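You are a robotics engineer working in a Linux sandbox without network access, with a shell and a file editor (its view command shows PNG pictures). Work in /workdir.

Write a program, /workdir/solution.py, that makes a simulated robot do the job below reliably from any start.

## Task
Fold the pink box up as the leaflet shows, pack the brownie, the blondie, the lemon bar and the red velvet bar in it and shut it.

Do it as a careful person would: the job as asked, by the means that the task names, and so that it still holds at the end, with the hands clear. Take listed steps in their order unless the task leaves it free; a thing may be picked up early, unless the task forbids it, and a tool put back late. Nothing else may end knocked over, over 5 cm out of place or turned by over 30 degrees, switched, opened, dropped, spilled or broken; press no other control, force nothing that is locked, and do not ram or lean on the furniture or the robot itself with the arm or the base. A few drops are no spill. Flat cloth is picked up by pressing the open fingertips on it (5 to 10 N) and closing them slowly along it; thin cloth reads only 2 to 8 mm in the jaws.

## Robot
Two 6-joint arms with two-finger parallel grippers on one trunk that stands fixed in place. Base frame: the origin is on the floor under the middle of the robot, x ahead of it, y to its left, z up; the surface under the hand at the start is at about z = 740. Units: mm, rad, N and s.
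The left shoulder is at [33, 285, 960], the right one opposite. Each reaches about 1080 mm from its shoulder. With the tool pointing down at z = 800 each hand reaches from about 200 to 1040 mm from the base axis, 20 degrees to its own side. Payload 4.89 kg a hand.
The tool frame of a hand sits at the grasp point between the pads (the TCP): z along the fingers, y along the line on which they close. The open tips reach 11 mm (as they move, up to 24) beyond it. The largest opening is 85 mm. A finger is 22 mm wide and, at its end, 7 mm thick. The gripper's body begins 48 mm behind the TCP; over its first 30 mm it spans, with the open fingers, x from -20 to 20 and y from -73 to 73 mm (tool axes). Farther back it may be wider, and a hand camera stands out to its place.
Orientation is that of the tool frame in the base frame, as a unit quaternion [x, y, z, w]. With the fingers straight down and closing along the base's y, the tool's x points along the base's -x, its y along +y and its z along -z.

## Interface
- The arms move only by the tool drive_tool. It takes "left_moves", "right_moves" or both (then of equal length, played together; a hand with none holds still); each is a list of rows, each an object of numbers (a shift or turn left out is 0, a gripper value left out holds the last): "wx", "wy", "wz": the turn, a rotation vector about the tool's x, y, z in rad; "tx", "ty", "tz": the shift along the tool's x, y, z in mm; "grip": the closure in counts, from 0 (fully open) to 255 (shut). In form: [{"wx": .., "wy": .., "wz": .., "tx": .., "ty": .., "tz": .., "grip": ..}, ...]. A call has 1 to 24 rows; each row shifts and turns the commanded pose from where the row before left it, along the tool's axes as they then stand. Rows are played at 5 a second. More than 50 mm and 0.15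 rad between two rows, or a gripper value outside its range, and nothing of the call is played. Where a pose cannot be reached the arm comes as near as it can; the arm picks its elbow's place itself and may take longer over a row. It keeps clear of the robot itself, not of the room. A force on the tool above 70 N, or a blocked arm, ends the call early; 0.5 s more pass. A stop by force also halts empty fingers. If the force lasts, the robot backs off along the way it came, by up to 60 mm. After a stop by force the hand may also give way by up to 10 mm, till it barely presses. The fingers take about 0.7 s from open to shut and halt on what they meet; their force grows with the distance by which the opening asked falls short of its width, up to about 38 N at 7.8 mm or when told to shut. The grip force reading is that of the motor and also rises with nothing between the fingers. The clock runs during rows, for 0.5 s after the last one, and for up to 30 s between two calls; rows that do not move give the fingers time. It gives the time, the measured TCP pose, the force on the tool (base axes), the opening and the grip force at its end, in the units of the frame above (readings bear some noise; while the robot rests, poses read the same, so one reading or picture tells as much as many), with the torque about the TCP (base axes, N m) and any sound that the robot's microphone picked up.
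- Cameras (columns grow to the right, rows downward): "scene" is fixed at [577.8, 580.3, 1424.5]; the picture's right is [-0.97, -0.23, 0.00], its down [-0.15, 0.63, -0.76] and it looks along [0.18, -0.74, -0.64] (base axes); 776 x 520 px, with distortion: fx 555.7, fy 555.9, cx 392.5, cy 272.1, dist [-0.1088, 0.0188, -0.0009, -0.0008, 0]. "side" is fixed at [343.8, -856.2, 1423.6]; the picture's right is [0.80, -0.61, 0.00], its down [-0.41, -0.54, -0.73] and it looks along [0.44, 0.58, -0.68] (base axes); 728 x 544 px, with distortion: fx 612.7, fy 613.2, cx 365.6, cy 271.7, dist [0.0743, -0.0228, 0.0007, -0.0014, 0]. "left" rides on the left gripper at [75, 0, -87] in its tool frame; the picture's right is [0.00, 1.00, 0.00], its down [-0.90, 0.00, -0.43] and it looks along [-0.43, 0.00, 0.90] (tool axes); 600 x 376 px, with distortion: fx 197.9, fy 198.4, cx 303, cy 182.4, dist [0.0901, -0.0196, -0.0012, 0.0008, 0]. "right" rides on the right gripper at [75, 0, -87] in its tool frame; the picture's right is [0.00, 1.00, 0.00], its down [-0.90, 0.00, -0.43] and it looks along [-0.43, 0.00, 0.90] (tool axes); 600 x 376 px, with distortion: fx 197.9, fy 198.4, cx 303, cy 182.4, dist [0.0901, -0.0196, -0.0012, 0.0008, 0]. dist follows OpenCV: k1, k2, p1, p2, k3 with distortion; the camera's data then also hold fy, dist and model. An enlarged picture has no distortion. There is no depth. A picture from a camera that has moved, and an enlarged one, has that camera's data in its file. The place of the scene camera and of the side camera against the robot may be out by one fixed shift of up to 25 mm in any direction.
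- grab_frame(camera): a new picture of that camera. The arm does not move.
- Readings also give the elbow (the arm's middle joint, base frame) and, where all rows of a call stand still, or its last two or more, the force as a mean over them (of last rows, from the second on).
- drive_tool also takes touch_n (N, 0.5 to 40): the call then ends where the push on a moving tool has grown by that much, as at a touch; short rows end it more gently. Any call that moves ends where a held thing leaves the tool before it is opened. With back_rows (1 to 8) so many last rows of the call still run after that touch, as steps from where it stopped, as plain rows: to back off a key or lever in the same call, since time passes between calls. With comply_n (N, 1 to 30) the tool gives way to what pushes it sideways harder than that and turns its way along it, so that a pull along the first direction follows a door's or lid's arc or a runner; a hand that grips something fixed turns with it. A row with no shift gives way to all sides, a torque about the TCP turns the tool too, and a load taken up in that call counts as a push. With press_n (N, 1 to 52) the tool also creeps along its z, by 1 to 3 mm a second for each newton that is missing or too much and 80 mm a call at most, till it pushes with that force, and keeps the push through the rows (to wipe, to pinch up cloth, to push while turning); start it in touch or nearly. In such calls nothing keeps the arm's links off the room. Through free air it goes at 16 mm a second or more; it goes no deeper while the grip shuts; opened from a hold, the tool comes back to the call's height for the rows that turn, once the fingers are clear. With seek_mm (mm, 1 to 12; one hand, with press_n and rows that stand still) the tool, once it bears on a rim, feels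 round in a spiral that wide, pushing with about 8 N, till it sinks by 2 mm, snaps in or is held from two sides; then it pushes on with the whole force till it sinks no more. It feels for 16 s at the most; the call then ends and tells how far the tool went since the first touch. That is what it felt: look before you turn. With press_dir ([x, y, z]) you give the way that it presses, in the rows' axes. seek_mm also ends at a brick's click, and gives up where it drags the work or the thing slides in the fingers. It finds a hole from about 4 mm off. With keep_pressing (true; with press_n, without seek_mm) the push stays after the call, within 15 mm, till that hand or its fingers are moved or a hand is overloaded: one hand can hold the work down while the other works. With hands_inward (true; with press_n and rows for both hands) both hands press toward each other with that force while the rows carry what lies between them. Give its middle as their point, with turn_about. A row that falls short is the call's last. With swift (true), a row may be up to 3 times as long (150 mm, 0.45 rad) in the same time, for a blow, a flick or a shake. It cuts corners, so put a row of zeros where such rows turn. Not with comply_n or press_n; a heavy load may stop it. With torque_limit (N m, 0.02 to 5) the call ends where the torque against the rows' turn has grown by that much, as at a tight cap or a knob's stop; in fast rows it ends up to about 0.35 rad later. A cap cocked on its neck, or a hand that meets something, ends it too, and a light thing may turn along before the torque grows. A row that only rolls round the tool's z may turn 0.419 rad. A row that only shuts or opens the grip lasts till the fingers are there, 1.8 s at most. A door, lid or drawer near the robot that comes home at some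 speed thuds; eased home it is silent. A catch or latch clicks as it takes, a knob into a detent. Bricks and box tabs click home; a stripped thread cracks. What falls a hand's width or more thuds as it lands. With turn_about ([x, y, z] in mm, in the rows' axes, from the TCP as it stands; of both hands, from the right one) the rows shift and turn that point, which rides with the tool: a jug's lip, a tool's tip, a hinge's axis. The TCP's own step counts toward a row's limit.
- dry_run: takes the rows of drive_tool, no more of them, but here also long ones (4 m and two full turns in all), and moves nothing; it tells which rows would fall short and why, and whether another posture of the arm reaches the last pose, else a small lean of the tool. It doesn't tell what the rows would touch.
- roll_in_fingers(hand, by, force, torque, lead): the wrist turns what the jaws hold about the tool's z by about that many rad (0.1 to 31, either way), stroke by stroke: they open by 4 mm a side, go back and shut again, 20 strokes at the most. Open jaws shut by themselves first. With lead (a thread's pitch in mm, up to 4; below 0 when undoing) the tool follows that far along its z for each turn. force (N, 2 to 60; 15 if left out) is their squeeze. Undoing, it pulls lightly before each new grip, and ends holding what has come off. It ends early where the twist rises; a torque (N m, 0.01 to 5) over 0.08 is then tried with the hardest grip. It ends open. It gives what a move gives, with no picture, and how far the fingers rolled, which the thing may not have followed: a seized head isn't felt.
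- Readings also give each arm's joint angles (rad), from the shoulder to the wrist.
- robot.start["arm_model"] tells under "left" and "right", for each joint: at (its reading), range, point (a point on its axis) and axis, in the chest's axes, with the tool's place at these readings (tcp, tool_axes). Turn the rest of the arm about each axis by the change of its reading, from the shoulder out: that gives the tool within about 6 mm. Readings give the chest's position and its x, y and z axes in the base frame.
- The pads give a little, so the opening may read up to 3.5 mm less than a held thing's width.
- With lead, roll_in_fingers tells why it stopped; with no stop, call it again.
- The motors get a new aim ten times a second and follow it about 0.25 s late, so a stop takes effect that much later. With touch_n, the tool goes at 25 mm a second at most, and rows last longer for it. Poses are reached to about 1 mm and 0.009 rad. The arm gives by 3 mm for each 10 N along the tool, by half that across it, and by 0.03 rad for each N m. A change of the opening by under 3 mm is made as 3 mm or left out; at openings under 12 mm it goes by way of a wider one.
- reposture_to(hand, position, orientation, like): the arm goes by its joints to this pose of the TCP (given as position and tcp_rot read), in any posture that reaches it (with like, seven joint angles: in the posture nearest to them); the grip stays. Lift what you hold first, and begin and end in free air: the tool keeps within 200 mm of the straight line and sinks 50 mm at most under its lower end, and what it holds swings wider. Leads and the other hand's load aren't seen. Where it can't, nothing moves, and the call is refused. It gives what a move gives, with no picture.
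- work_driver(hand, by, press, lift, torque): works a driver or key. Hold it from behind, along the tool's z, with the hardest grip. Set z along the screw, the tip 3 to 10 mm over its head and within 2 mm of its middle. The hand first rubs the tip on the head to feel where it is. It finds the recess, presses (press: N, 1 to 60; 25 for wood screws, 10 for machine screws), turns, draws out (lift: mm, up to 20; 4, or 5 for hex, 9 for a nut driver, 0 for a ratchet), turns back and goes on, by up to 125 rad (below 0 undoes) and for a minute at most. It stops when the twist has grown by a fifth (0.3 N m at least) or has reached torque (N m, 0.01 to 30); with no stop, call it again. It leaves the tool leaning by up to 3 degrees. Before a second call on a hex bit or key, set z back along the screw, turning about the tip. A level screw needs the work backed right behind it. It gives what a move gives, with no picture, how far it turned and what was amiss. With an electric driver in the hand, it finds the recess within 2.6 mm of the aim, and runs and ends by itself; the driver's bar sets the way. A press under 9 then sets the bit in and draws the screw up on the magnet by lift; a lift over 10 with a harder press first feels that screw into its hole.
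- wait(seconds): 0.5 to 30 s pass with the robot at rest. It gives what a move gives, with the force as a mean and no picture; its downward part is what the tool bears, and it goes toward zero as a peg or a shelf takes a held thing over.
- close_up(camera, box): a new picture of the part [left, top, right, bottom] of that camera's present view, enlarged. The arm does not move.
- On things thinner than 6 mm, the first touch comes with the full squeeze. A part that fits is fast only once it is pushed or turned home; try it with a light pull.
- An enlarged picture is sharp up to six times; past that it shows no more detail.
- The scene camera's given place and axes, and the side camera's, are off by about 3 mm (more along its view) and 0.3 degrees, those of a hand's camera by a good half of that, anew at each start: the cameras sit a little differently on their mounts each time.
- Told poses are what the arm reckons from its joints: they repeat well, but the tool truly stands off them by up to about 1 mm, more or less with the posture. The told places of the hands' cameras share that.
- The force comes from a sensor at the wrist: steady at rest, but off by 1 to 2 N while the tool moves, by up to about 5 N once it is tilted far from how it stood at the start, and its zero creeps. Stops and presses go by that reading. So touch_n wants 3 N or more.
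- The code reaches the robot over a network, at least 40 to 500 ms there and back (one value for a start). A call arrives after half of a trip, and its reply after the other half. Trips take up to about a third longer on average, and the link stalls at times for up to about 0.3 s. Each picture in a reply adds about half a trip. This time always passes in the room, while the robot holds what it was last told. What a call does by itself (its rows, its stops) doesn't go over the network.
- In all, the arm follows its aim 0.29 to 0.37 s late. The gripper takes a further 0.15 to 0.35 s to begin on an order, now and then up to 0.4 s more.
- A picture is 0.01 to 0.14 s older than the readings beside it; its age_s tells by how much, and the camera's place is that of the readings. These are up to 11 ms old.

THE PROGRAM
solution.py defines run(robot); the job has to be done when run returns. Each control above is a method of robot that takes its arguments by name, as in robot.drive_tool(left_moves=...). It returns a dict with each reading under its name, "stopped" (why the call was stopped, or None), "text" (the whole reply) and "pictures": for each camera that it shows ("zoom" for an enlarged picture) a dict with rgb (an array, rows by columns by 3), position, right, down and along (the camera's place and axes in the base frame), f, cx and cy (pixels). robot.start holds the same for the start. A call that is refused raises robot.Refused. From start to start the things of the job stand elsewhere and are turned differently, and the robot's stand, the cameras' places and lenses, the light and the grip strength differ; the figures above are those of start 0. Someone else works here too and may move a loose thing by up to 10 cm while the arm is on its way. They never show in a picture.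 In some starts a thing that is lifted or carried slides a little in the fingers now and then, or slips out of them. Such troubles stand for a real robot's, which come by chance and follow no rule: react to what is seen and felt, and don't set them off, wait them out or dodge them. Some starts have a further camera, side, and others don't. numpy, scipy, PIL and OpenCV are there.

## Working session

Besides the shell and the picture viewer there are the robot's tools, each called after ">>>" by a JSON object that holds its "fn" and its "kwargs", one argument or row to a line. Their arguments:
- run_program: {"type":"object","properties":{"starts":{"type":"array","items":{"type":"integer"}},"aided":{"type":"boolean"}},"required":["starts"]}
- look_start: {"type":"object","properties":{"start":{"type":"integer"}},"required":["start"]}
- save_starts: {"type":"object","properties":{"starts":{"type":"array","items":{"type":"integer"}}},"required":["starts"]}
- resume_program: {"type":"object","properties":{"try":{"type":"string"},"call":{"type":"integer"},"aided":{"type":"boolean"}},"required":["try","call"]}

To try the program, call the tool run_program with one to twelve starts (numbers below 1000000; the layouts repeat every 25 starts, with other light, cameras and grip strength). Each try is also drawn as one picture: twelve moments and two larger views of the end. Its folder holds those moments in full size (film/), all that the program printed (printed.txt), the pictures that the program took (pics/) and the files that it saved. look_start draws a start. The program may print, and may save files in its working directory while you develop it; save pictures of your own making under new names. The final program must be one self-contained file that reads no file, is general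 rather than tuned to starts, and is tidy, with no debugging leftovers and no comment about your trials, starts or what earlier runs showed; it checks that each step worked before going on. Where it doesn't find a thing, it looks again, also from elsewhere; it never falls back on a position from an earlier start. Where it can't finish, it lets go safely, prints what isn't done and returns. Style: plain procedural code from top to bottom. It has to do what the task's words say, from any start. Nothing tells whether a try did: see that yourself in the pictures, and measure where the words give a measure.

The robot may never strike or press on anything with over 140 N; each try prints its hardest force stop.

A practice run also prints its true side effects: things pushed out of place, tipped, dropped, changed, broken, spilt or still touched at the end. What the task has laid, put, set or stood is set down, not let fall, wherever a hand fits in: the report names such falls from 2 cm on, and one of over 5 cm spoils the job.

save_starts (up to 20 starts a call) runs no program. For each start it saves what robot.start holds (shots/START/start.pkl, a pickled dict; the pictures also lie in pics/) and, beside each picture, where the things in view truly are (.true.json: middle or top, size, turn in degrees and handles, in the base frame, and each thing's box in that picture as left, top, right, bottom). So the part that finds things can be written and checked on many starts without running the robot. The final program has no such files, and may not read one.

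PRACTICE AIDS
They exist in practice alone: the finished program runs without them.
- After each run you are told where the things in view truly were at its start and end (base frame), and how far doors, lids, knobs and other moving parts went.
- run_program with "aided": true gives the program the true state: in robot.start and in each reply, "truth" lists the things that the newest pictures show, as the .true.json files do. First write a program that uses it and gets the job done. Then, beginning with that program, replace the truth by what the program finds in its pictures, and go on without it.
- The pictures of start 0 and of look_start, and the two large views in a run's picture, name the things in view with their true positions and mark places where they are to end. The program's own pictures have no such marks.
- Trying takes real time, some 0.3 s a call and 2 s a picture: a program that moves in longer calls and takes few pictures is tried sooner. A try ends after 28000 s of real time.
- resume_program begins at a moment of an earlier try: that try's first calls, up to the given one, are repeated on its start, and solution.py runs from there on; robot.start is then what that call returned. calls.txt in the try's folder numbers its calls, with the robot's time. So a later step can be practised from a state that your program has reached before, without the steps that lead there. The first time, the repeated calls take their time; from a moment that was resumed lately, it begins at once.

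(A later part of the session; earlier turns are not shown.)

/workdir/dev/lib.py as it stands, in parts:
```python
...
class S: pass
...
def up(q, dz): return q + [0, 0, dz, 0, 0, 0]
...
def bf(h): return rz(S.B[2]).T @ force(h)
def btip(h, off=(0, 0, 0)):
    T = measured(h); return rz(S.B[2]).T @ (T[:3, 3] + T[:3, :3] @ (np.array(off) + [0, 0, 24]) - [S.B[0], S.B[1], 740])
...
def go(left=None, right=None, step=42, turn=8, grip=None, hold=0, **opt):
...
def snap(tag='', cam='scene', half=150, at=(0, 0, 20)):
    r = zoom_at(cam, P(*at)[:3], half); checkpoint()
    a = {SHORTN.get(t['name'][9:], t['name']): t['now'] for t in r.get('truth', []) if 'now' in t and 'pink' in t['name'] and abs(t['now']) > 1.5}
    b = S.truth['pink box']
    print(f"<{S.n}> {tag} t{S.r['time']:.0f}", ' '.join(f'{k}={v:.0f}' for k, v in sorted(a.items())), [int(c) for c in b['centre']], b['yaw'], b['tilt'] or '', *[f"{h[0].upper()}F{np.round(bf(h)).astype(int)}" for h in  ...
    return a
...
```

>>> {"fn": "run_program", "kwargs": {
  "starts": [181,56],
  "aided": true
}}

```text
start 181: the program crashed; ended at 51 s after 28 calls; force stops 0; side effects: treat box is still touched; picture: runs/020_start181/film.png
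truly, at the start (base frame, mm): pink box middle [737.0, -62.0, 741.0], turned 175.0 degrees; brownie middle [864.0, 246.0, 753.0], turned -81.0 degrees; pink box inside top [737.0, -64.0, 743.0], turned 175.0 degrees; blondie middle [919.0, 82.0, 753.0], turned -46.0 degrees; lemon bar middle [739.0, 204.0, 753.0], turned -145.0 degrees; red velvet bar middle [673.0, 279.0, 753.0], turned -77.0 degrees; pink box right back ear middle [621.0, -165.0, 741.0], turned to 0.0 degrees (shut 90.0, open 0.0); pink box right side middle [630.0, -54.0, 741.0], turned to -0.0 degrees (shut 90.0, open 0.0); pink box right lid wing middle [622.0, -276.0, 741.0], turned to 0.0 degrees (shut 90.0, open 0.0); pink box back wall middle [728.0, -174.0, 741.0], turned to -0.0 degrees (shut 90.0, open 0.0); teal stop peg middle [750.0, 445.0, 761.0], turned 180.0 degrees; peg block middle [750.0, 445.0, 747.0], turned -90.0 degrees; pink box lid middle [719.0, -281.0, 741.0], turned to 0.0 degrees (shut 90.0, open 0.0); pink box right front ear middle [639.0, 58.0, 741.0], turned to -0.0 degrees (shut 90.0, open 0.0); letter t tile middle [715.0, 515.0, 752.0], turned -102.0 degrees; letter a tile middle [785.0, 515.0, 752.0], turned -70.0 degrees
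truly, at the end (base frame, mm): pink box middle [684.0, -200.0, 741.0], turned -179.0 degrees; brownie middle [864.0, 246.0, 753.0], turned -81.0 degrees; pink box inside top [684.0, -202.0, 743.0], turned -179.0 degrees; blondie middle [919.0, 82.0, 753.0], turned -46.0 degrees; lemon bar middle [739.0, 204.0, 753.0], turned -145.0 degrees; red velvet bar middle [673.0, 279.0, 753.0], turned -77.0 degrees; pink box right side middle [597.0, -202.0, 767.0], turned to 79.5 degrees (shut 90.0, open 0.0); pink box front wall middle [682.0, -88.0, 742.0], turned to 0.0 degrees (shut 90.0, open 0.0); pink box left side middle [791.0, -199.0, 741.0], turned to 0.1 degrees (shut 90.0, open 0.0); pink box right front ear middle [580.0, -94.0, 764.0], turned to -33.3 degrees (shut 90.0, open 0.0); pink box left back ear middle [792.0, -310.0, 742.0], turned to 0.3 degrees (shut 90.0, open 0.0); pink box wall top middle [681.0, -59.0, 742.0], turned to -0.0 degrees (shut 90.0, open 0.0); pink box back wall middle [685.0, -313.0, 741.0], turned to 0.1 degrees (shut 90.0, open 0.0); pink box inner wall middle [681.0, -31.0, 742.0], turned to -0.0 degrees (shut 90.0, open 0.0); pink box right back ear middle [584.0, -309.0, 764.0], turned to -33.3 degrees (shut 90.0, open 0.0); pink box left front ear middle [789.0, -86.0, 742.0], turned to 0.1 degrees (shut 90.0, open 0.0)
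truly, parts that move: pink box right back ear turns from 90 (shut) to 0 (open) degrees: 0 at the start, -63.1 to 0.3 on the way, -33.3 at the end; pink box right side turns from 90 (shut) to 0 (open) degrees: -0 at the start, -0 to 157.5 on the way, 79.5 at the end; pink box right lid wing turns from 90 (shut) to 0 (open) degrees: 0 at the start, 0 to 0 on the way, 0 at the end; pink box back wall turns from 90 (shut) to 0 (open) degrees: -0 at the start, -0 to 0.2 on the way, 0.1 at the end; pink box lid turns from 90 (shut) to 0 (open) degrees: 0 at the start, 0 to 0 on the way, 0 at the end; pink box right front ear turns from 90 (shut) to 0 (open) degrees: -0 at the start, -63.2 to 0.1 on the way, -33.3 at the end; pink box front wall turns from 90 (shut) to 0 (open) degrees: -0 at the start, -0 to 0.1 on the way, 0 at the end; pink box wall top turns from 90 (shut) to 0 (open) degrees: -0 at the start, -0 to -0 on the way, -0 at the end
slot z 0.09492020357890854 62.4
pinch 52.4 24.9 [ 1.1 -0.   5.3]
<7> shifted t14  [680, -199, 741] -179.0  LF[0 0 0] RF[1 0 1]
 pass 1 [114.8  24.8  23.1] [ 4.6  0.6 -1.7]
<13> side 1 over t28 eNB=-63 eNF=-63 near=158 [684, -200, 741] -179.0  LF[ 1  0 44] RF[14  0 14]
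<15> near t30 eNB=-33 eNF=-33 near=80 [684, -200, 741] -179.0  LF[ 2  0 45] RF[0 0 0]
 pass 1 [-70.2   4.6  36.6] [-0.2 -0.1 -0.2]
 pass 2 [-99.5  50.6  25.5] [-0.2 -0.2 -0.1]
<26> side -1 over t49 eNB=-33 eNF=-33 near=80 [683, -200, 741] -179.0  LF[ 8 -2 45] RF[0 0 1]
<28> far t51 eNB=-33 eNF=-33 near=80 [684, -200, 741] -179.0  LF[ 8 -2 45] RF[0 0 0]
Traceback (most recent call last):
  File "solution.py", line 52, in run
    try: main(robot)
         ~~~~^^^^^^^
  File "solution.py", line 240, in main
    sides(); ears(); front_lift(); shovel(); roll()
    ~~~~~^^
  File "solution.py", line 203, in sides
    side(-1, 5, 50); a = snap('far'); assert S.fake or a.get('far', 0) > 60
                                             ^^^^^^^^^^^^^^^^^^^^^^^^^^^^^^
AssertionError

start 56: the program crashed; ended at 55 s after 28 calls; force stops 0; side effects: treat box is still touched; picture: runs/020_start56/film.png
truly, at the start (base frame, mm): pink box middle [737.0, -62.0, 741.0], turned 175.0 degrees; brownie middle [864.0, 246.0, 753.0], turned -81.0 degrees; pink box inside top [737.0, -64.0, 743.0], turned 175.0 degrees; blondie middle [919.0, 82.0, 753.0], turned -46.0 degrees; lemon bar middle [739.0, 204.0, 753.0], turned -145.0 degrees; red velvet bar middle [673.0, 279.0, 753.0], turned -77.0 degrees; pink box right lid wing middle [622.0, -276.0, 741.0], turned to 0.0 degrees (shut 90.0, open 0.0); pink box lid middle [719.0, -281.0, 741.0], turned to 0.0 degrees (shut 90.0, open 0.0); pink box right back ear middle [621.0, -165.0, 741.0], turned to 0.0 degrees (shut 90.0, open 0.0); pink box back wall middle [728.0, -174.0, 741.0], turned to -0.0 degrees (shut 90.0, open 0.0); pink box right front ear middle [639.0, 58.0, 741.0], turned to -0.0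 degrees (shut 90.0, open 0.0); pink box lid flap middle [711.0, -383.0, 741.0], turned to 0.0 degrees (shut 90.0, open 0.0); pink box left lid wing middle [816.0, -292.0, 741.0], turned to 0.0 degrees (shut 90.0, open 0.0); pink box inner wall middle [751.0, 107.0, 741.0], turned to -0.0 degrees (shut 90.0, open 0.0); pink box left back ear middle [835.0, -182.0, 741.0], turned to 0.0 degrees (shut 90.0, open 0.0); pink box wall top middle [748.0, 78.0, 741.0], turned to -0.0 degrees (shut 90.0, open 0.0)
truly, at the end (base frame, mm): pink box middle [683.0, -199.0, 741.0], turned -180.0 degrees; brownie middle [864.0, 246.0, 753.0], turned -81.0 degrees; pink box inside top [683.0, -201.0, 743.0], turned -180.0 degrees; blondie middle [919.0, 82.0, 753.0], turned -46.0 degrees; lemon bar middle [739.0, 204.0, 753.0], turned -145.0 degrees; red velvet bar middle [673.0, 279.0, 753.0], turned -77.0 degrees; pink box right side middle [600.0, -200.0, 767.0], turned to 86.8 degrees (shut 90.0, open 0.0); pink box front wall middle [682.0, -87.0, 742.0], turned to 0.0 degrees (shut 90.0, open 0.0); pink box left side middle [790.0, -198.0, 741.0], turned to 0.1 degrees (shut 90.0, open 0.0); pink box right front ear middle [582.0, -94.0, 766.0], turned to -37.6 degrees (shut 90.0, open 0.0); pink box left back ear middle [791.0, -310.0, 742.0], turned to 0.2 degrees (shut 90.0, open 0.0); pink box wall top middle [682.0, -58.0, 742.0], turned to -0.0 degrees (shut 90.0, open 0.0); pink box back wall middle [684.0, -312.0, 741.0], turned to 0.1 degrees (shut 90.0, open 0.0); pink box right back ear middle [584.0, -306.0, 766.0], turned to -37.6 degrees (shut 90.0, open 0.0); pink box inner wall middle [682.0, -30.0, 742.0], turned to -0.0 degrees (shut 90.0, open 0.0);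 pink box left front ear middle [789.0, -86.0, 742.0], turned to 0.1 degrees (shut 90.0, open 0.0)
truly, parts that move: pink box right lid wing turns from 90 (shut) to 0 (open) degrees: 0 at the start, 0 to 0 on the way, 0 at the end; pink box lid turns from 90 (shut) to 0 (open) degrees: 0 at the start, 0 to 0 on the way, 0 at the end; pink box right back ear turns from 90 (shut) to 0 (open) degrees: 0 at the start, -75 to 0.1 on the way, -37.6 at the end; pink box back wall turns from 90 (shut) to 0 (open) degrees: -0 at the start, -0 to 0.2 on the way, 0.1 at the end; pink box right front ear turns from 90 (shut) to 0 (open) degrees: -0 at the start, -75.1 to 0.1 on the way, -37.6 at the end; pink box lid flap turns from 90 (shut) to 0 (open) degrees: 0 at the start, 0 to 0 on the way, 0 at the end; pink box left lid wing turns from 90 (shut) to 0 (open) degrees: 0 at the start, 0 to 0 on the way, 0 at the end; pink box inner wall turns from 90 (shut) to 0 (open) degrees: -0 at the start, -0 to -0 on the way, -0 at the end
slot z 1.3064430354696699 62.5
pinch 52.5 18.8 [-0.8 -1.6  0.4]
<7> shifted t13  [680, -199, 741] -180.0  LF[1 0 0] RF[-1 -2 -2]
 pass 1 [115.2  24.5  25.3] [ 3.6 -0.6 -2.5]
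<13> side 1 over t29 eNB=-75 eNF=-75 near=160 [684, -199, 741] -180.0  LF[ 3 -2 45] RF[11  0 10]
<15> near t31 eNB=-38 eNF=-38 near=87 [684, -199, 741] -180.0  LF[ 3 -2 46] RF[ 0 -1  0]
 pass 1 [-74.6   5.2  36.4] [-0.3 -0.6 -0.6]
 pass 2 [-94.3  50.8  26.2] [-0.9 -0.8 -0.4]
<26> side -1 over t53 eNB=-38 eNF=-38 near=87 [683, -199, 741] -180.0  LF[10 -3 45] RF[0 0 0]
<28> far t55 eNB=-38 eNF=-38 near=87 [683, -199, 741] -180.0  LF[10 -3 45] RF[ 0  0 -1]
Traceback (most recent call last):
  File "solution.py", line 52, in run
    try: main(robot)
         ~~~~^^^^^^^
  File "solution.py", line 240, in main
    sides(); ears(); front_lift(); shovel(); roll()
    ~~~~~^^
  File "solution.py", line 203, in sides
    side(-1, 5, 50); a = snap('far'); assert S.fake or a.get('far', 0) > 60
                                             ^^^^^^^^^^^^^^^^^^^^^^^^^^^^^^
AssertionError
```

```bash
cd /workdir && ls && ls dev runs && cat b.py
```

```text
b.py
b.sh
dev
fake.py
geo.py
lay.py
lay2.py
ortho.py
pics
runs
shots
show.py
solution.py
start0
t1.py
dev:
e1.py
e2.py
e3.py
e4.py
e5.py
f1.py
f2.py
kin.py
lib.py
ops.py

runs:
002_start0
004_start4
005_start6
006_start6
007_start6
008_start6
009_start6
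010_start6
011_start6
012_start6
014_start31
014_start56
014_start6
015_start31
015_start56
015_start6
017_start31
017_start56
017_start6
017_start81
018_start31
018_start56
018_start6
019_start181
019_start56
020_start181
020_start56
import sys, pickle, glob
args=sys.argv[1:]
res=None
if args[0]=='-r':
    d=glob.glob(f'/workdir/runs/{int(args[1]):03d}_*')[0]; res=pickle.load(open(d+'/state.pkl','rb'))[int(args[2])]; args=args[3:]
s=''.join(open(f).read() for f in ['/workdir/dev/lib.py']+args)
if res: s=s.replace('RESUME = None','RESUME = '+repr(res))
open('/workdir/solution.py','w').write(s)
compile(s,'solution.py','exec')
```

```bash
cd /workdir && cat dev/lib.py && cat dev/ops.py && cat dev/f2.py
```

```text
import numpy as np, pickle, cv2, time
from scipy.spatial.transform import Rotation as Rot
np.set_printoptions(precision=1, suppress=True, linewidth=200)
HANDS = ('left', 'right')
class S: pass
RESUME = None
def sind(a): return np.sin(np.radians(a))
def cosd(a): return np.cos(np.radians(a))
def unit(v):
    v = np.asarray(v, float); return v / np.linalg.norm(v)
def rz(a): return Rot.from_euler('z', a, degrees=True).as_matrix()
def pose(p, R):
    T = np.eye(4); T[:3, :3] = R; T[:3, 3] = p
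    return T
def rot(axis, deg): return Rot.from_rotvec(unit(axis) * np.radians(deg)).as_matrix()
def orient(q):
    return Rot.from_rotvec(np.radians([q[5], -q[4], 0])).as_matrix() @ rz(q[3]) @ np.diag([1., -1, -1])
def tcp(q):
    R = orient(q); return pose(q[:3] - 24 * R[:, 2], R)
def measured(h):
    return pose(S.r[h + '_position'], Rot.from_quat(S.r[h + '_tcp_rot']).as_matrix())
def params(T, near=180):
    z = T[:3, 2]; a = np.degrees(np.arccos(np.clip(-z[2], -1, 1))); l = z[:2] / max(np.hypot(*z[:2]), 1e-9) * a
    x = Rot.from_rotvec(np.radians([l[1], -l[0], 0])).inv().apply(T[:3, 0])
    psi = np.degrees(np.arctan2(x[1], x[0]))
    return np.array([*(T[:3, 3] + 24 * z), near + (psi - near + 180) % 360 - 180, *l])
def P(u, v, z, turn=0, lean=(0, 0), off=(0, 0, 0), B=None):
    """shut tip (+off, tool axes) at box point"""
    B = S.B if B is None else B
    R = rz(B[2]); q = np.array([*(R @ [u, v, z] + [B[0], B[1], 740]), B[2] + turn, *(R[:2, :2] @ lean)])
    q[:3] -= orient(q) @ off
    return q
def up(q, dz): return q + [0, 0, dz, 0, 0, 0]
def atz(q, z): q = q.copy(); q[2] = 740 + z; return q
def force(h): return np.array(S.r[h + '_ft_force'])
def bf(h): return rz(S.B[2]).T @ force(h)
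def btip(h, off=(0, 0, 0)):
    T = measured(h); return rz(S.B[2]).T @ (T[:3, 3] + T[:3, :3] @ (np.array(off) + [0, 0, 24]) - [S.B[0], S.B[1], 740])
def init(robot):
    S.robot = robot; S.r = robot.start; S.truth = {}
    S.cmd = {h: measured(h) for h in HANDS}
    S.q = {h: params(S.cmd[h]) for h in HANDS}
    S.n = 0; S.key = int(robot.start['left_position'][0])
    S.cams = {}; S.log = {}
    if RESUME:
        for k, v in pickle.loads(bytes.fromhex(RESUME)).items(): setattr(S, k, v)
    note(robot.start)
def checkpoint():
    S.log[S.n] = pickle.dumps({k: v for k, v in vars(S).items() if k not in ('robot', 'r', 'log', 'cams') and not k.startswith('__')}).hex()
def run(robot):
    init(robot)
    try: main(robot)
    finally: pickle.dump(S.log, open('state.pkl', 'wb'))
def note(r):
    for t in r.get('truth') or []: S.truth[t['name']] = t
def extra(r):
    return [l for l in r['text'].split('\n') if not l.startswith(('left_', 'right_', 'chest', 'time')) and 'joints allow' not in l]
def call(name, **kw):
    t0 = time.time(); r = getattr(S.robot, name)(**kw); S.n += 1
    open('real.txt', 'a').write(f'{S.n} {name} {time.time()-t0:.1f} {r.get("time")} {extra(r)}\n')
    if 'left_position' in r: S.r = r
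    if name == 'drive_tool':
        for l in extra(r):
            if any(w in l.lower() for w in ('click', 'thud', 'sound', 'heard', 'crack')): print(f'  [{S.n}] SOUND', l[:150])
    note(r)
    return r
def gap(A, B):
    return np.linalg.norm(A[:3, 3] - B[:3, 3]), Rot.from_matrix(A[:3, :3].T @ B[:3, :3]).magnitude()
def row(A, B, g=None):
    D = np.linalg.inv(A) @ B
    w = Rot.from_matrix(D[:3, :3]).as_rotvec()
    r = dict(zip(('wx', 'wy', 'wz', 'tx', 'ty', 'tz'), map(float, (*w, *D[:3, 3]))))
    if g is not None: r['grip'] = float(g)
    return r
def rebase(h):
    S.cmd[h] = measured(h); S.q[h] = params(S.cmd[h], S.q[h][3])
def go(left=None, right=None, step=42, turn=8, grip=None, hold=0, **opt):
    paths = {h: (p if isinstance(p, list) else [p]) for h, p in (('left', left), ('right', right)) if p is not None}
    grip = grip or {}
    for h in grip:
        if h not in paths: paths[h] = [S.q[h]]
    N = max(len(p) for p in paths.values())
    seq = {h: [S.q[h]] for h in paths}
    for i in range(N):
        n = 1
        for h, p in paths.items():
            d = p[min(i, len(p) - 1)] - seq[h][-1]; a = np.linalg.norm(d[3:])
            n = max(n, int(np.ceil(max(np.linalg.norm(d[:3]) / step, (np.linalg.norm(d[:3]) + 0.42 * np.linalg.norm(d[4:])) / 47) - 1e-6)), int(np.ceil(a / turn - 1e-6)))
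        for h, p in paths.items():
            A = seq[h][-1]
            seq[h] += [A + (p[min(i, len(p) - 1)] - A) * (k + 1) / n for k in range(n)]
    for h in seq: seq[h] += [seq[h][-1]] * hold
    M = len(next(iter(seq.values()))) - 1
    for a in range(0, M, 24):
        b = min(a + 24, M); kw = {}
        for h, s in seq.items():
            T = [S.cmd[h]] + [tcp(q) for q in s[a + 1:b + 1]]
            kw[h + '_moves'] = [row(T[k], T[k + 1], grip.get(h)) for k in range(b - a)]
        r = call('drive_tool', **kw, **opt)
        for h in seq: S.q[h] = seq[h][b]; S.cmd[h] = tcp(S.q[h])
        short = [l for l in r['text'].split('\n') if 'short' in l or 'out of reach' in l or 'clear' in l]
        if short: print(f'  [{S.n}] SHORT', [s[:230] for s in short])
        if r['stopped'] or short or 'press_n' in opt or 'comply_n' in opt:
            for h in (HANDS if r['stopped'] else seq): rebase(h)
        checkpoint()
        if r['stopped']:
            if 'touch_n' not in opt: print(f'  [{S.n}] stopped:', r['stopped'][:145])
            return r
        if short: raise RuntimeError('short')
    return r
def via(h, q, z=90):
    """waypoints: up, across, (not down)"""
    a = S.q[h]
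    return [atz(a, max(z, a[2] - 740)), atz(q, max(z, q[2] - 740))]
def boxframe():
    b = S.truth['pink box']
    return np.array([b['centre'][0], b['centre'][1], b['yaw'] % 360])
def project(pic, P):
    d = np.atleast_2d(P) - np.array(pic['position'])
    z = d @ np.array(pic['along']); x = d @ np.array(pic['right']) / z; y = d @ np.array(pic['down']) / z
    if pic.get('dist') is not None:
        k1, k2, p1, p2, k3 = pic['dist']; r2 = x * x + y * y; k = 1 + k1 * r2 + k2 * r2 ** 2 + k3 * r2 ** 3
        x, y = x * k + 2 * p1 * x * y + p2 * (r2 + 2 * x * x), y * k + p1 * (r2 + 2 * y * y) + 2 * p2 * x * y
    return np.column_stack([pic['f'] * x + pic['cx'], pic.get('fy', pic['f']) * y + pic['cy']])
def zoom_at(cam, Pt, half):
    if cam not in S.cams:
        S.cams[cam] = (S.robot.start.get('pictures') or {}).get(cam) or call('grab_frame', camera=cam)['pictures'][cam]
    pic = dict(S.cams[cam])
    if cam in HANDS:
        T = measured(cam); R = T[:3, :3]
        pic.update(position=T[:3, 3] + R @ [75, 0, -87], right=R @ [0, 1, 0], down=R @ [-.903, 0, -.43], along=R @ [-.43, 0, .903])
    H, W = pic['rgb'].shape[:2]
    c = project(pic, Pt)[0]
    k = pic['f'] * half / np.linalg.norm(np.array(Pt) - pic['position'])
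    box = [max(0, c[0] - k * W / H), max(0, c[1] - k), min(W, c[0] + k * W / H), min(H, c[1] + k)]
    return call('close_up', camera=cam, box=[int(v) for v in box])
SHORTN = {'left side': 'far', 'right side': 'near', 'left back ear': 'eFB', 'left front ear': 'eFF', 'right back ear': 'eNB', 'right front ear': 'eNF', 'front wall': 'h1', 'wall top': 'h2', 'inner wall': 'h3', 'back wall': 'back', 'lid': 'lid', 'left lid wing': 'wF', 'right lid wing': 'wN', 'lid flap': 'flap'}
def snap(tag='', cam='scene', half=150, at=(0, 0, 20)):
    r = zoom_at(cam, P(*at)[:3], half); checkpoint()
    a = {SHORTN.get(t['name'][9:], t['name']): t['now'] for t in r.get('truth', []) if 'now' in t and 'pink' in t['name'] and abs(t['now']) > 1.5}
    b = S.truth['pink box']
    print(f"<{S.n}> {tag} t{S.r['time']:.0f}", ' '.join(f'{k}={v:.0f}' for k, v in sorted(a.items())), [int(c) for c in b['centre']], b['yaw'], b['tilt'] or '', *[f"{h[0].upper()}F{np.round(bf(h)).astype(int)}" for h in HANDS])
    return a
def tipz(w): return np.sqrt(57.5 ** 2 - (w / 2 - 5.7) ** 2) - 33.2
def cnt(w): return round(float(np.interp(w, [0, 4.8, 18.5, 31.1, 45.1, 52.5, 65.1, 85.2], [255, 240, 200, 160, 120, 100, 60, 0])))
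FACE = (-11, 0, 0)
def reach(h, q):
    d = q[:2] - (60, 420 if h == 'left' else -420); r = np.hypot(*d)
    q = q.copy(); q[4:] += d / r * max(0, r - 890 + 0.2 * (q[2] - 760)) / 4.5
    return q
def spot(u, v, turn=0, lean=(0, 0)):
    return P(u, v, 8, turn, lean, off=FACE if np.hypot(*lean) > 15 else (0, 0, 0))
def bear(h, f):
    down = orient(S.q[h]).T @ [0, 0, -1]
    go(**{h: S.q[h]}, hold=5, press_n=f, press_dir=down.round(3).tolist(), keep_pressing=True)
def unbear(h, dz=38):
    go(**{h: up(S.q[h], dz)}); rebase(h)
def shift(target):
    """pinch the bridge between the slots and slide the blank"""
    def G(B, z, dv=0, w=53): return P(0, -80.5 + dv, z, -90, (0, -40), off=(-11, 0, tipz(w) - 24), B=B)
    B = S.B
    go(right=via('right', G(B, 60)) + [G(B, 8, w=62)], grip={'right': cnt(62)})
    go(right=G(B, -4, w=62), step=2, touch_n=3); z = btip('right', (-11, 0, tipz(62) - 24))[2]; print('slot z', z, S.r['right_width'])
    go(right=G(B, z - 0.5), grip={'right': cnt(46)}, hold=4); print('pinch', S.r['right_width'], S.r['right_grip_force'], bf('right'))
    path = [G(B + (target - B) * s, z + 0.3) for s in np.linspace(0, 1, 9)]
    r = go(right=path, step=20, turn=4)
    go(grip={'right': cnt(60)}, hold=2)
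    go(right=up(S.q['right'], 70))
    S.B = target; snap('shifted', half=220)
    if not S.fake: S.B = boxframe()
    if r['stopped']: shift(target)
def edge_lift(h, n, c, c2, hinge, L, turn, face=-1, rest=20, overhang=False, top=48):
    n = np.array(n, float); t = np.array([0, 1] if n[0] else [1, 0]); F = (11 * face, 0, 0)
    def Q(d, z, c=c2): return P(*(n * d + t * c), z, turn, off=F)
    def arc(a, z0, c): return Q(hinge + L * cosd(a) + 3.5, z0 + L * sind(a), c)
    z0 = -12 if overhang else -1.2
    go(**{h: [Q(hinge + L + 8, 25, c), Q(hinge + L + 8, 6, c), Q(hinge + L + 8, 2, c), Q(hinge + L + 7, z0, c)]}, step=20)
    go(**{h: [arc(0, z0, c)] * 4 + [arc(a, z0, c) for a in np.linspace(0, 48 if overhang else 42, 9)[1:]]}, press_n=15 if overhang else 20, press_dir=[face, 0, 0])
    print(' pass 1', btip(h, F), bf(h))
    if overhang: return Q
    z0 = 2 - L * sind(rest - 4)
    go(**{h: [Q(hinge + L + 10, 36, c)]}); rebase(h)
    go(**{h: [Q(hinge + L + 8, 10), arc(rest - 4, z0, c2)]}, step=25)
    go(**{h: [arc(rest - 4, z0, c2)] * 3 + [arc(a, z0, c2) for a in np.linspace(rest - 4, top, 7)[1:]]}, press_n=12, press_dir=[face, 0, 0])
    print(' pass 2', btip(h, F), bf(h))
    return Q
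def side(s, c, c2, over=170):
    Q = edge_lift('right', (s, 0), c, c2, 81.4, 52, 0, face=-s, overhang=s > 0)
    def on(a, r): return Q(81.4 + r * cosd(a) + 1.5 * sind(a), 1.5 + r * sind(a) - 1.5 * cosd(a))
    go(right=[Q(100, 28), Q(83, 32)] + [on(b, 42) for b in (110, 130, 145)] + [on(over - 12, 45), on(over, 45)], step=20, hold=S.dwell)
    a = snap(f'side {s} over'); assert S.fake or len(a) > 0
    go(right=[on(b, 42) for b in (145, 120, 90)] + [Q(100, 50), Q(110, 75)], step=25)
def ear(h, s, e, top=160, turn=0):
    def E(a, r=42, z=22): return reach(h, P(s * (83 - r * sind(a) + 12 * cosd(a)), e * (83.2 + r * cosd(a) + 12 * sind(a)), z, turn))
    go(**{h: via(h, E(-62), 75) + [E(-62)] + [E(b) for b in np.linspace(-40, top, 11)] + [E(top), E(top - 25), E(top - 50), E(top - 80), E(top - 100), E(top - 100, z=80)]})
def sides():
    q = spot(-35, 0, 90, (0, 40))
    go(left=via('left', q, 60) + [q], right=via('right', P(150, 25, 60)) + [P(150, 25, 60)], grip={'left': 255, 'right': 255})
    bear('left', 45)
    side(1, 25, 35); snap('near')
    go(right=[P(120, 100, 90), P(-120, 100, 90), P(-150, 50, 60)])
    unbear('left'); go(left=spot(20, -15, 90, (0, 40))); bear('left', 45)
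    side(-1, 5, 50); a = snap('far'); assert S.fake or a.get('far', 0) > 60
    unbear('left')
def ears():
    q = spot(0, -112)
    go(left=via('left', q, 80) + [q]); bear('left', 25)
    ear('right', -1, 1); ear('right', 1, 1)
    unbear('left')
    q = spot(0, 112)
    go(right=via('right', q, 80) + [q], left=[atz(S.q['left'], 75)]); bear('right', 25)
    ear('left', -1, -1); ear('left', 1, -1); unbear('right', 90); snap('ears')
def front_lift():
    q = spot(0, 55, 90, (0, -10))
    go(right=via('right', q, 80) + [q], left=via('left', P(0, -215, 75, 90), 80) + [P(0, -215, 75, 90)])
    bear('right', 45)
    Q = edge_lift('left', (0, -1), 0, 0, 141, 53.3, 90, face=1, rest=13, top=55)
    go(left=Q(205, 30)); snap('front lifted', at=(0, -120, 40), half=110)
def shovel():
    def V(v, z): return P(0, v, z, 90, (0, 40), off=(11, 0, 0))
    go(left=[V(-205, 40), V(-200, 17), V(-180, 16.5), V(-162, 16.5), V(-153, 28), V(-140, 36)], step=15); snap('shovel', at=(0, -120, 40), half=110)
    go(left=[V(-120, 38), V(-100, 38), V(-88, 38)], step=15, hold=1); snap('front up', at=(0, -80, 40), half=110)
    go(left=[V(-150, 38), V(-170, 90)], step=30); snap('front rest', at=(0, -80, 40), half=110)
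def roll():
    def A(v, z, w=44):
        return P(0, v - w / 2, z, 0, off=(0, 0, tipz(w) - 24))
    k = dict(at=(0, -70, 30), half=90)
    go(left=A(-165, 80), grip={'left': cnt(44)})
    go(left=[A(-130, 80), A(-95, 85)], step=20); snap('up', **k)
    go(left=[A(-70, 78), A(-55, 64), A(-50, 54)], step=12); snap('over', **k)
    go(left=[A(-50, 40), A(-45, 34), A(-44, 25)], step=8); snap('down', **k)
    for w, z in ((34, 20), (24, 17), (16, 16), (6, 16)):
        go(left=A(-88 + max(w, 10), z, max(w, 10)), grip={'left': cnt(w)}, hold=3); snap(f"w{S.r['left_width']} f{S.r['left_grip_force']}", **k)
    go(grip={'left': cnt(40)}, hold=3); snap('let go', **k)
    go(left=A(-68, 90, 40)); snap('away', **k)
def main(robot):
    S.B = boxframe(); S.fake = not hasattr(robot, 'work_driver')
    S.dwell = 1 if S.key == 657 else 10
    shift(np.array([680, -200, 180], float))
    sides(); ears(); front_lift(); shovel(); roll()
```

```bash
cd /workdir && ls runs/020_start181 runs/020_start181/pics runs/020_start181/film; cat runs/020_start181/printed.txt; cat runs/020_start181/calls.txt | cut -c1-200 | tail -30; ls pics
```

```text
runs/020_start181:
calls.txt
film
film.png
pics
printed.txt
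real.txt
solution.py
state.pkl

runs/020_start181/film:
00_0s.png
01_6s.png
02_13s.png
03_13s.png
04_18s.png
05_26s.png
06_33s.png
07_39s.png
08_44s.png
09_44s.png
10_51s.png
11_51s.png

runs/020_start181/pics:
000_left.json
000_left.png
000_right.json
000_right.png
000_scene.json
000_scene.png
000_side.json
000_side.png
009_zoom.json
009_zoom.png
017_zoom.json
017_zoom.png
019_zoom.json
019_zoom.png
033_zoom.json
033_zoom.png
036_zoom.json
036_zoom.png
slot z 0.09492020357890854 62.4
pinch 52.4 24.9 [ 1.1 -0.   5.3]
<7> shifted t14  [680, -199, 741] -179.0  LF[0 0 0] RF[1 0 1]
 pass 1 [114.8  24.8  23.1] [ 4.6  0.6 -1.7]
<13> side 1 over t28 eNB=-63 eNF=-63 near=158 [684, -200, 741] -179.0  LF[ 1  0 44] RF[14  0 14]
<15> near t30 eNB=-33 eNF=-33 near=80 [684, -200, 741] -179.0  LF[ 2  0 45] RF[0 0 0]
 pass 1 [-70.2   4.6  36.6] [-0.2 -0.1 -0.2]
 pass 2 [-99.5  50.6  25.5] [-0.2 -0.2 -0.1]
<26> side -1 over t49 eNB=-33 eNF=-33 near=80 [683, -200, 741] -179.0  LF[ 8 -2 45] RF[0 0 1]
<28> far t51 eNB=-33 eNF=-33 near=80 [684, -200, 741] -179.0  LF[ 8 -2 45] RF[0 0 0]
Traceback (most recent call last):
  File "solution.py", line 52, in run
    try: main(robot)
         ~~~~^^^^^^^
  File "solution.py", line 240, in main
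    sides(); ears(); front_lift(); shovel(); roll()
    ~~~~~^^
  File "solution.py", line 203, in sides
    side(-1, 5, 50); a = snap('far'); assert S.fake or a.get('far', 0) > 60
                                             ^^^^^^^^^^^^^^^^^^^^^^^^^^^^^^
AssertionError
1 4.3 s drive_tool
2 6.3 s drive_tool
3 8.0 s drive_tool
4 11.1 s drive_tool
5 12.8 s drive_tool
6 13.8 s drive_tool
7 13.9 s close_up
8 18.0 s drive_tool
9 19.9 s drive_tool
10 22.5 s drive_tool
11 25.6 s drive_tool
12 27.9 s drive_tool
13 27.9 s close_up
14 29.9 s drive_tool
15 29.9 s close_up
16 32.7 s drive_tool
17 33.7 s drive_tool
18 34.8 s drive_tool
19 36.7 s drive_tool
20 38.5 s drive_tool
21 41.6 s drive_tool
22 42.7 s drive_tool
23 44.2 s drive_tool
24 46.7 s drive_tool
25 49.0 s drive_tool
26 49.0 s close_up
27 51.0 s drive_tool
28 51.0 s close_up
g.png
lay.png
m.png
o003.png
o011.png
ov0.png
ov1.png
ov2.png
```

View /workdir/start0/pics/000_scene.png

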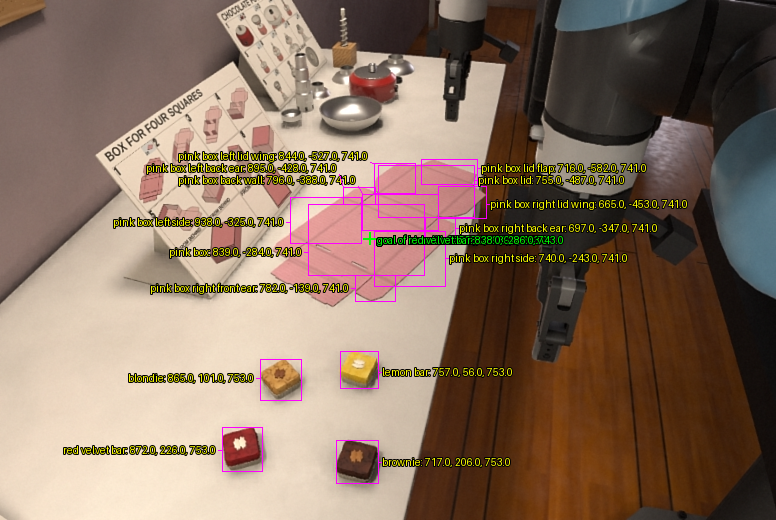

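```bash
cd /workdir && cat > dev/g1.py <<'EOF'
def main(robot):
    h='right'; F=(11,0,0)
    print('start', btip(h,F), bf(h))
    q=S.q[h].copy()
    for i in range(3):
        go(right=S.q[h], hold=2, press_n=18, press_dir=[1,0,0]); print('press', S.r['time'], btip(h,F), bf(h), bf('left'))
    snap('p', cam='right', at=(-135,5,0), half=40)
    q=S.q[h].copy()
    go(right=[up(q,z) for z in (2,4,7,10,14,18,22)], press_n=18, press_dir=[1,0,0]); print('lift', S.r['time'], btip(h,F), bf(h), bf('left'))
    snap('l', at=(-135,5,0), half=80)
EOF
python3 b.py -r 20 20 dev/ops.py dev/g1.py
```

```text
(no output)
```

>>> {"fn": "resume_program", "kwargs": {
  "try": "020_start181",
  "call": 20,
  "aided": true
}}

```text
start 181: the program ran to its end; ended at 45 s after 8 calls; force stops 0; side effects: treat box is still touched; picture: runs/021_start181/film.png
truly, at the start (base frame, mm): pink box middle [737.0, -62.0, 741.0], turned 175.0 degrees; brownie middle [864.0, 246.0, 753.0], turned -81.0 degrees; pink box inside top [737.0, -64.0, 743.0], turned 175.0 degrees; blondie middle [919.0, 82.0, 753.0], turned -46.0 degrees; lemon bar middle [739.0, 204.0, 753.0], turned -145.0 degrees; red velvet bar middle [673.0, 279.0, 753.0], turned -77.0 degrees; pink box right back ear middle [621.0, -165.0, 741.0], turned to 0.0 degrees (shut 90.0, open 0.0); pink box right side middle [630.0, -54.0, 741.0], turned to -0.0 degrees (shut 90.0, open 0.0); pink box right lid wing middle [622.0, -276.0, 741.0], turned to 0.0 degrees (shut 90.0, open 0.0); pink box back wall middle [728.0, -174.0, 741.0], turned to -0.0 degrees (shut 90.0, open 0.0); teal stop peg middle [750.0, 445.0, 761.0], turned 180.0 degrees; peg block middle [750.0, 445.0, 747.0],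 turned -90.0 degrees; pink box lid middle [719.0, -281.0, 741.0], turned to 0.0 degrees (shut 90.0, open 0.0); pink box right front ear middle [639.0, 58.0, 741.0], turned to -0.0 degrees (shut 90.0, open 0.0); letter t tile middle [715.0, 515.0, 752.0], turned -102.0 degrees; letter a tile middle [785.0, 515.0, 752.0], turned -70.0 degrees
truly, at the end (base frame, mm): pink box middle [683.0, -200.0, 741.0], turned -179.0 degrees; brownie middle [864.0, 246.0, 753.0], turned -81.0 degrees; pink box inside top [683.0, -202.0, 743.0], turned -179.0 degrees; blondie middle [919.0, 82.0, 753.0], turned -46.0 degrees; lemon bar middle [739.0, 204.0, 753.0], turned -145.0 degrees; red velvet bar middle [673.0, 279.0, 753.0], turned -77.0 degrees; pink box left side middle [790.0, -199.0, 741.0], turned to 0.0 degrees (shut 90.0, open 0.0); pink box right side middle [597.0, -201.0, 767.0], turned to 79.5 degrees (shut 90.0, open 0.0); pink box front wall middle [682.0, -88.0, 741.0], turned to 0.0 degrees (shut 90.0, open 0.0); pink box right front ear middle [580.0, -94.0, 764.0], turned to -33.3 degrees (shut 90.0, open 0.0); pink box left back ear middle [792.0, -310.0, 742.0], turned to 0.3 degrees (shut 90.0, open 0.0); pink box wall top middle [681.0, -59.0, 742.0], turned to -0.0 degrees (shut 90.0, open 0.0); pink box left front ear middle [789.0, -86.0, 742.0], turned to 0.1 degrees (shut 90.0, open 0.0); pink box back wall middle [685.0, -312.0, 741.0], turned to 0.1 degrees (shut 90.0, open 0.0); pink box inner wall middle [681.0, -31.0, 742.0], turned to -0.0 degrees (shut 90.0, open 0.0); pink box right back ear middle [583.0, -309.0, 764.0], turned to -33.3 degrees (shut 90.0, open 0.0)
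truly, parts that move: pink box right back ear turns from 90 (shut) to 0 (open) degrees: 0 at the start, -63.1 to 0.3 on the way, -33.3 at the end; pink box right side turns from 90 (shut) to 0 (open) degrees: -0 at the start, -0 to 157.5 on the way, 79.5 at the end; pink box right lid wing turns from 90 (shut) to 0 (open) degrees: 0 at the start, 0 to 0 on the way, 0 at the end; pink box back wall turns from 90 (shut) to 0 (open) degrees: -0 at the start, -0 to 0.2 on the way, 0.1 at the end; pink box lid turns from 90 (shut) to 0 (open) degrees: 0 at the start, 0 to 0 on the way, 0 at the end; pink box right front ear turns from 90 (shut) to 0 (open) degrees: -0 at the start, -63.2 to 0.1 on the way, -33.3 at the end; pink box front wall turns from 90 (shut) to 0 (open) degrees: -0 at the start, -0 to 0.1 on the way, 0 at the end; pink box wall top turns from 90 (shut) to 0 (open) degrees: -0 at the start, -0 to -0 on the way, -0 at the end
start [-142.9    4.5    1.8] [-0.2  0.1  0.5]
press 39.8 [-128.5    4.6    2.5] [-0.2 -0.2  0.2] [ 8.6 -2.3 45.3]
press 41.1 [-117.4    5.     2.3] [-2.1 -0.1  2.4] [ 8.7 -2.4 45.4]
press 42.4 [-107.1    4.4    2.1] [-1.8  0.   1.9] [ 8.4 -2.3 45.4]
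<25> p t42 eNB=-33 eNF=-33 near=80 [683, -200, 741] -179.0  LF[ 8 -2 45] RF[-2  0  2]
lift 44.7 [-78.1   4.5  23.4] [-0.2  0.1 -0.3] [ 8.1 -1.8 45.2]
<28> l t45 eNB=-33 eNF=-33 near=80 [683, -200, 741] -179.0  LF[ 8 -2 45] RF[0 0 0]
```

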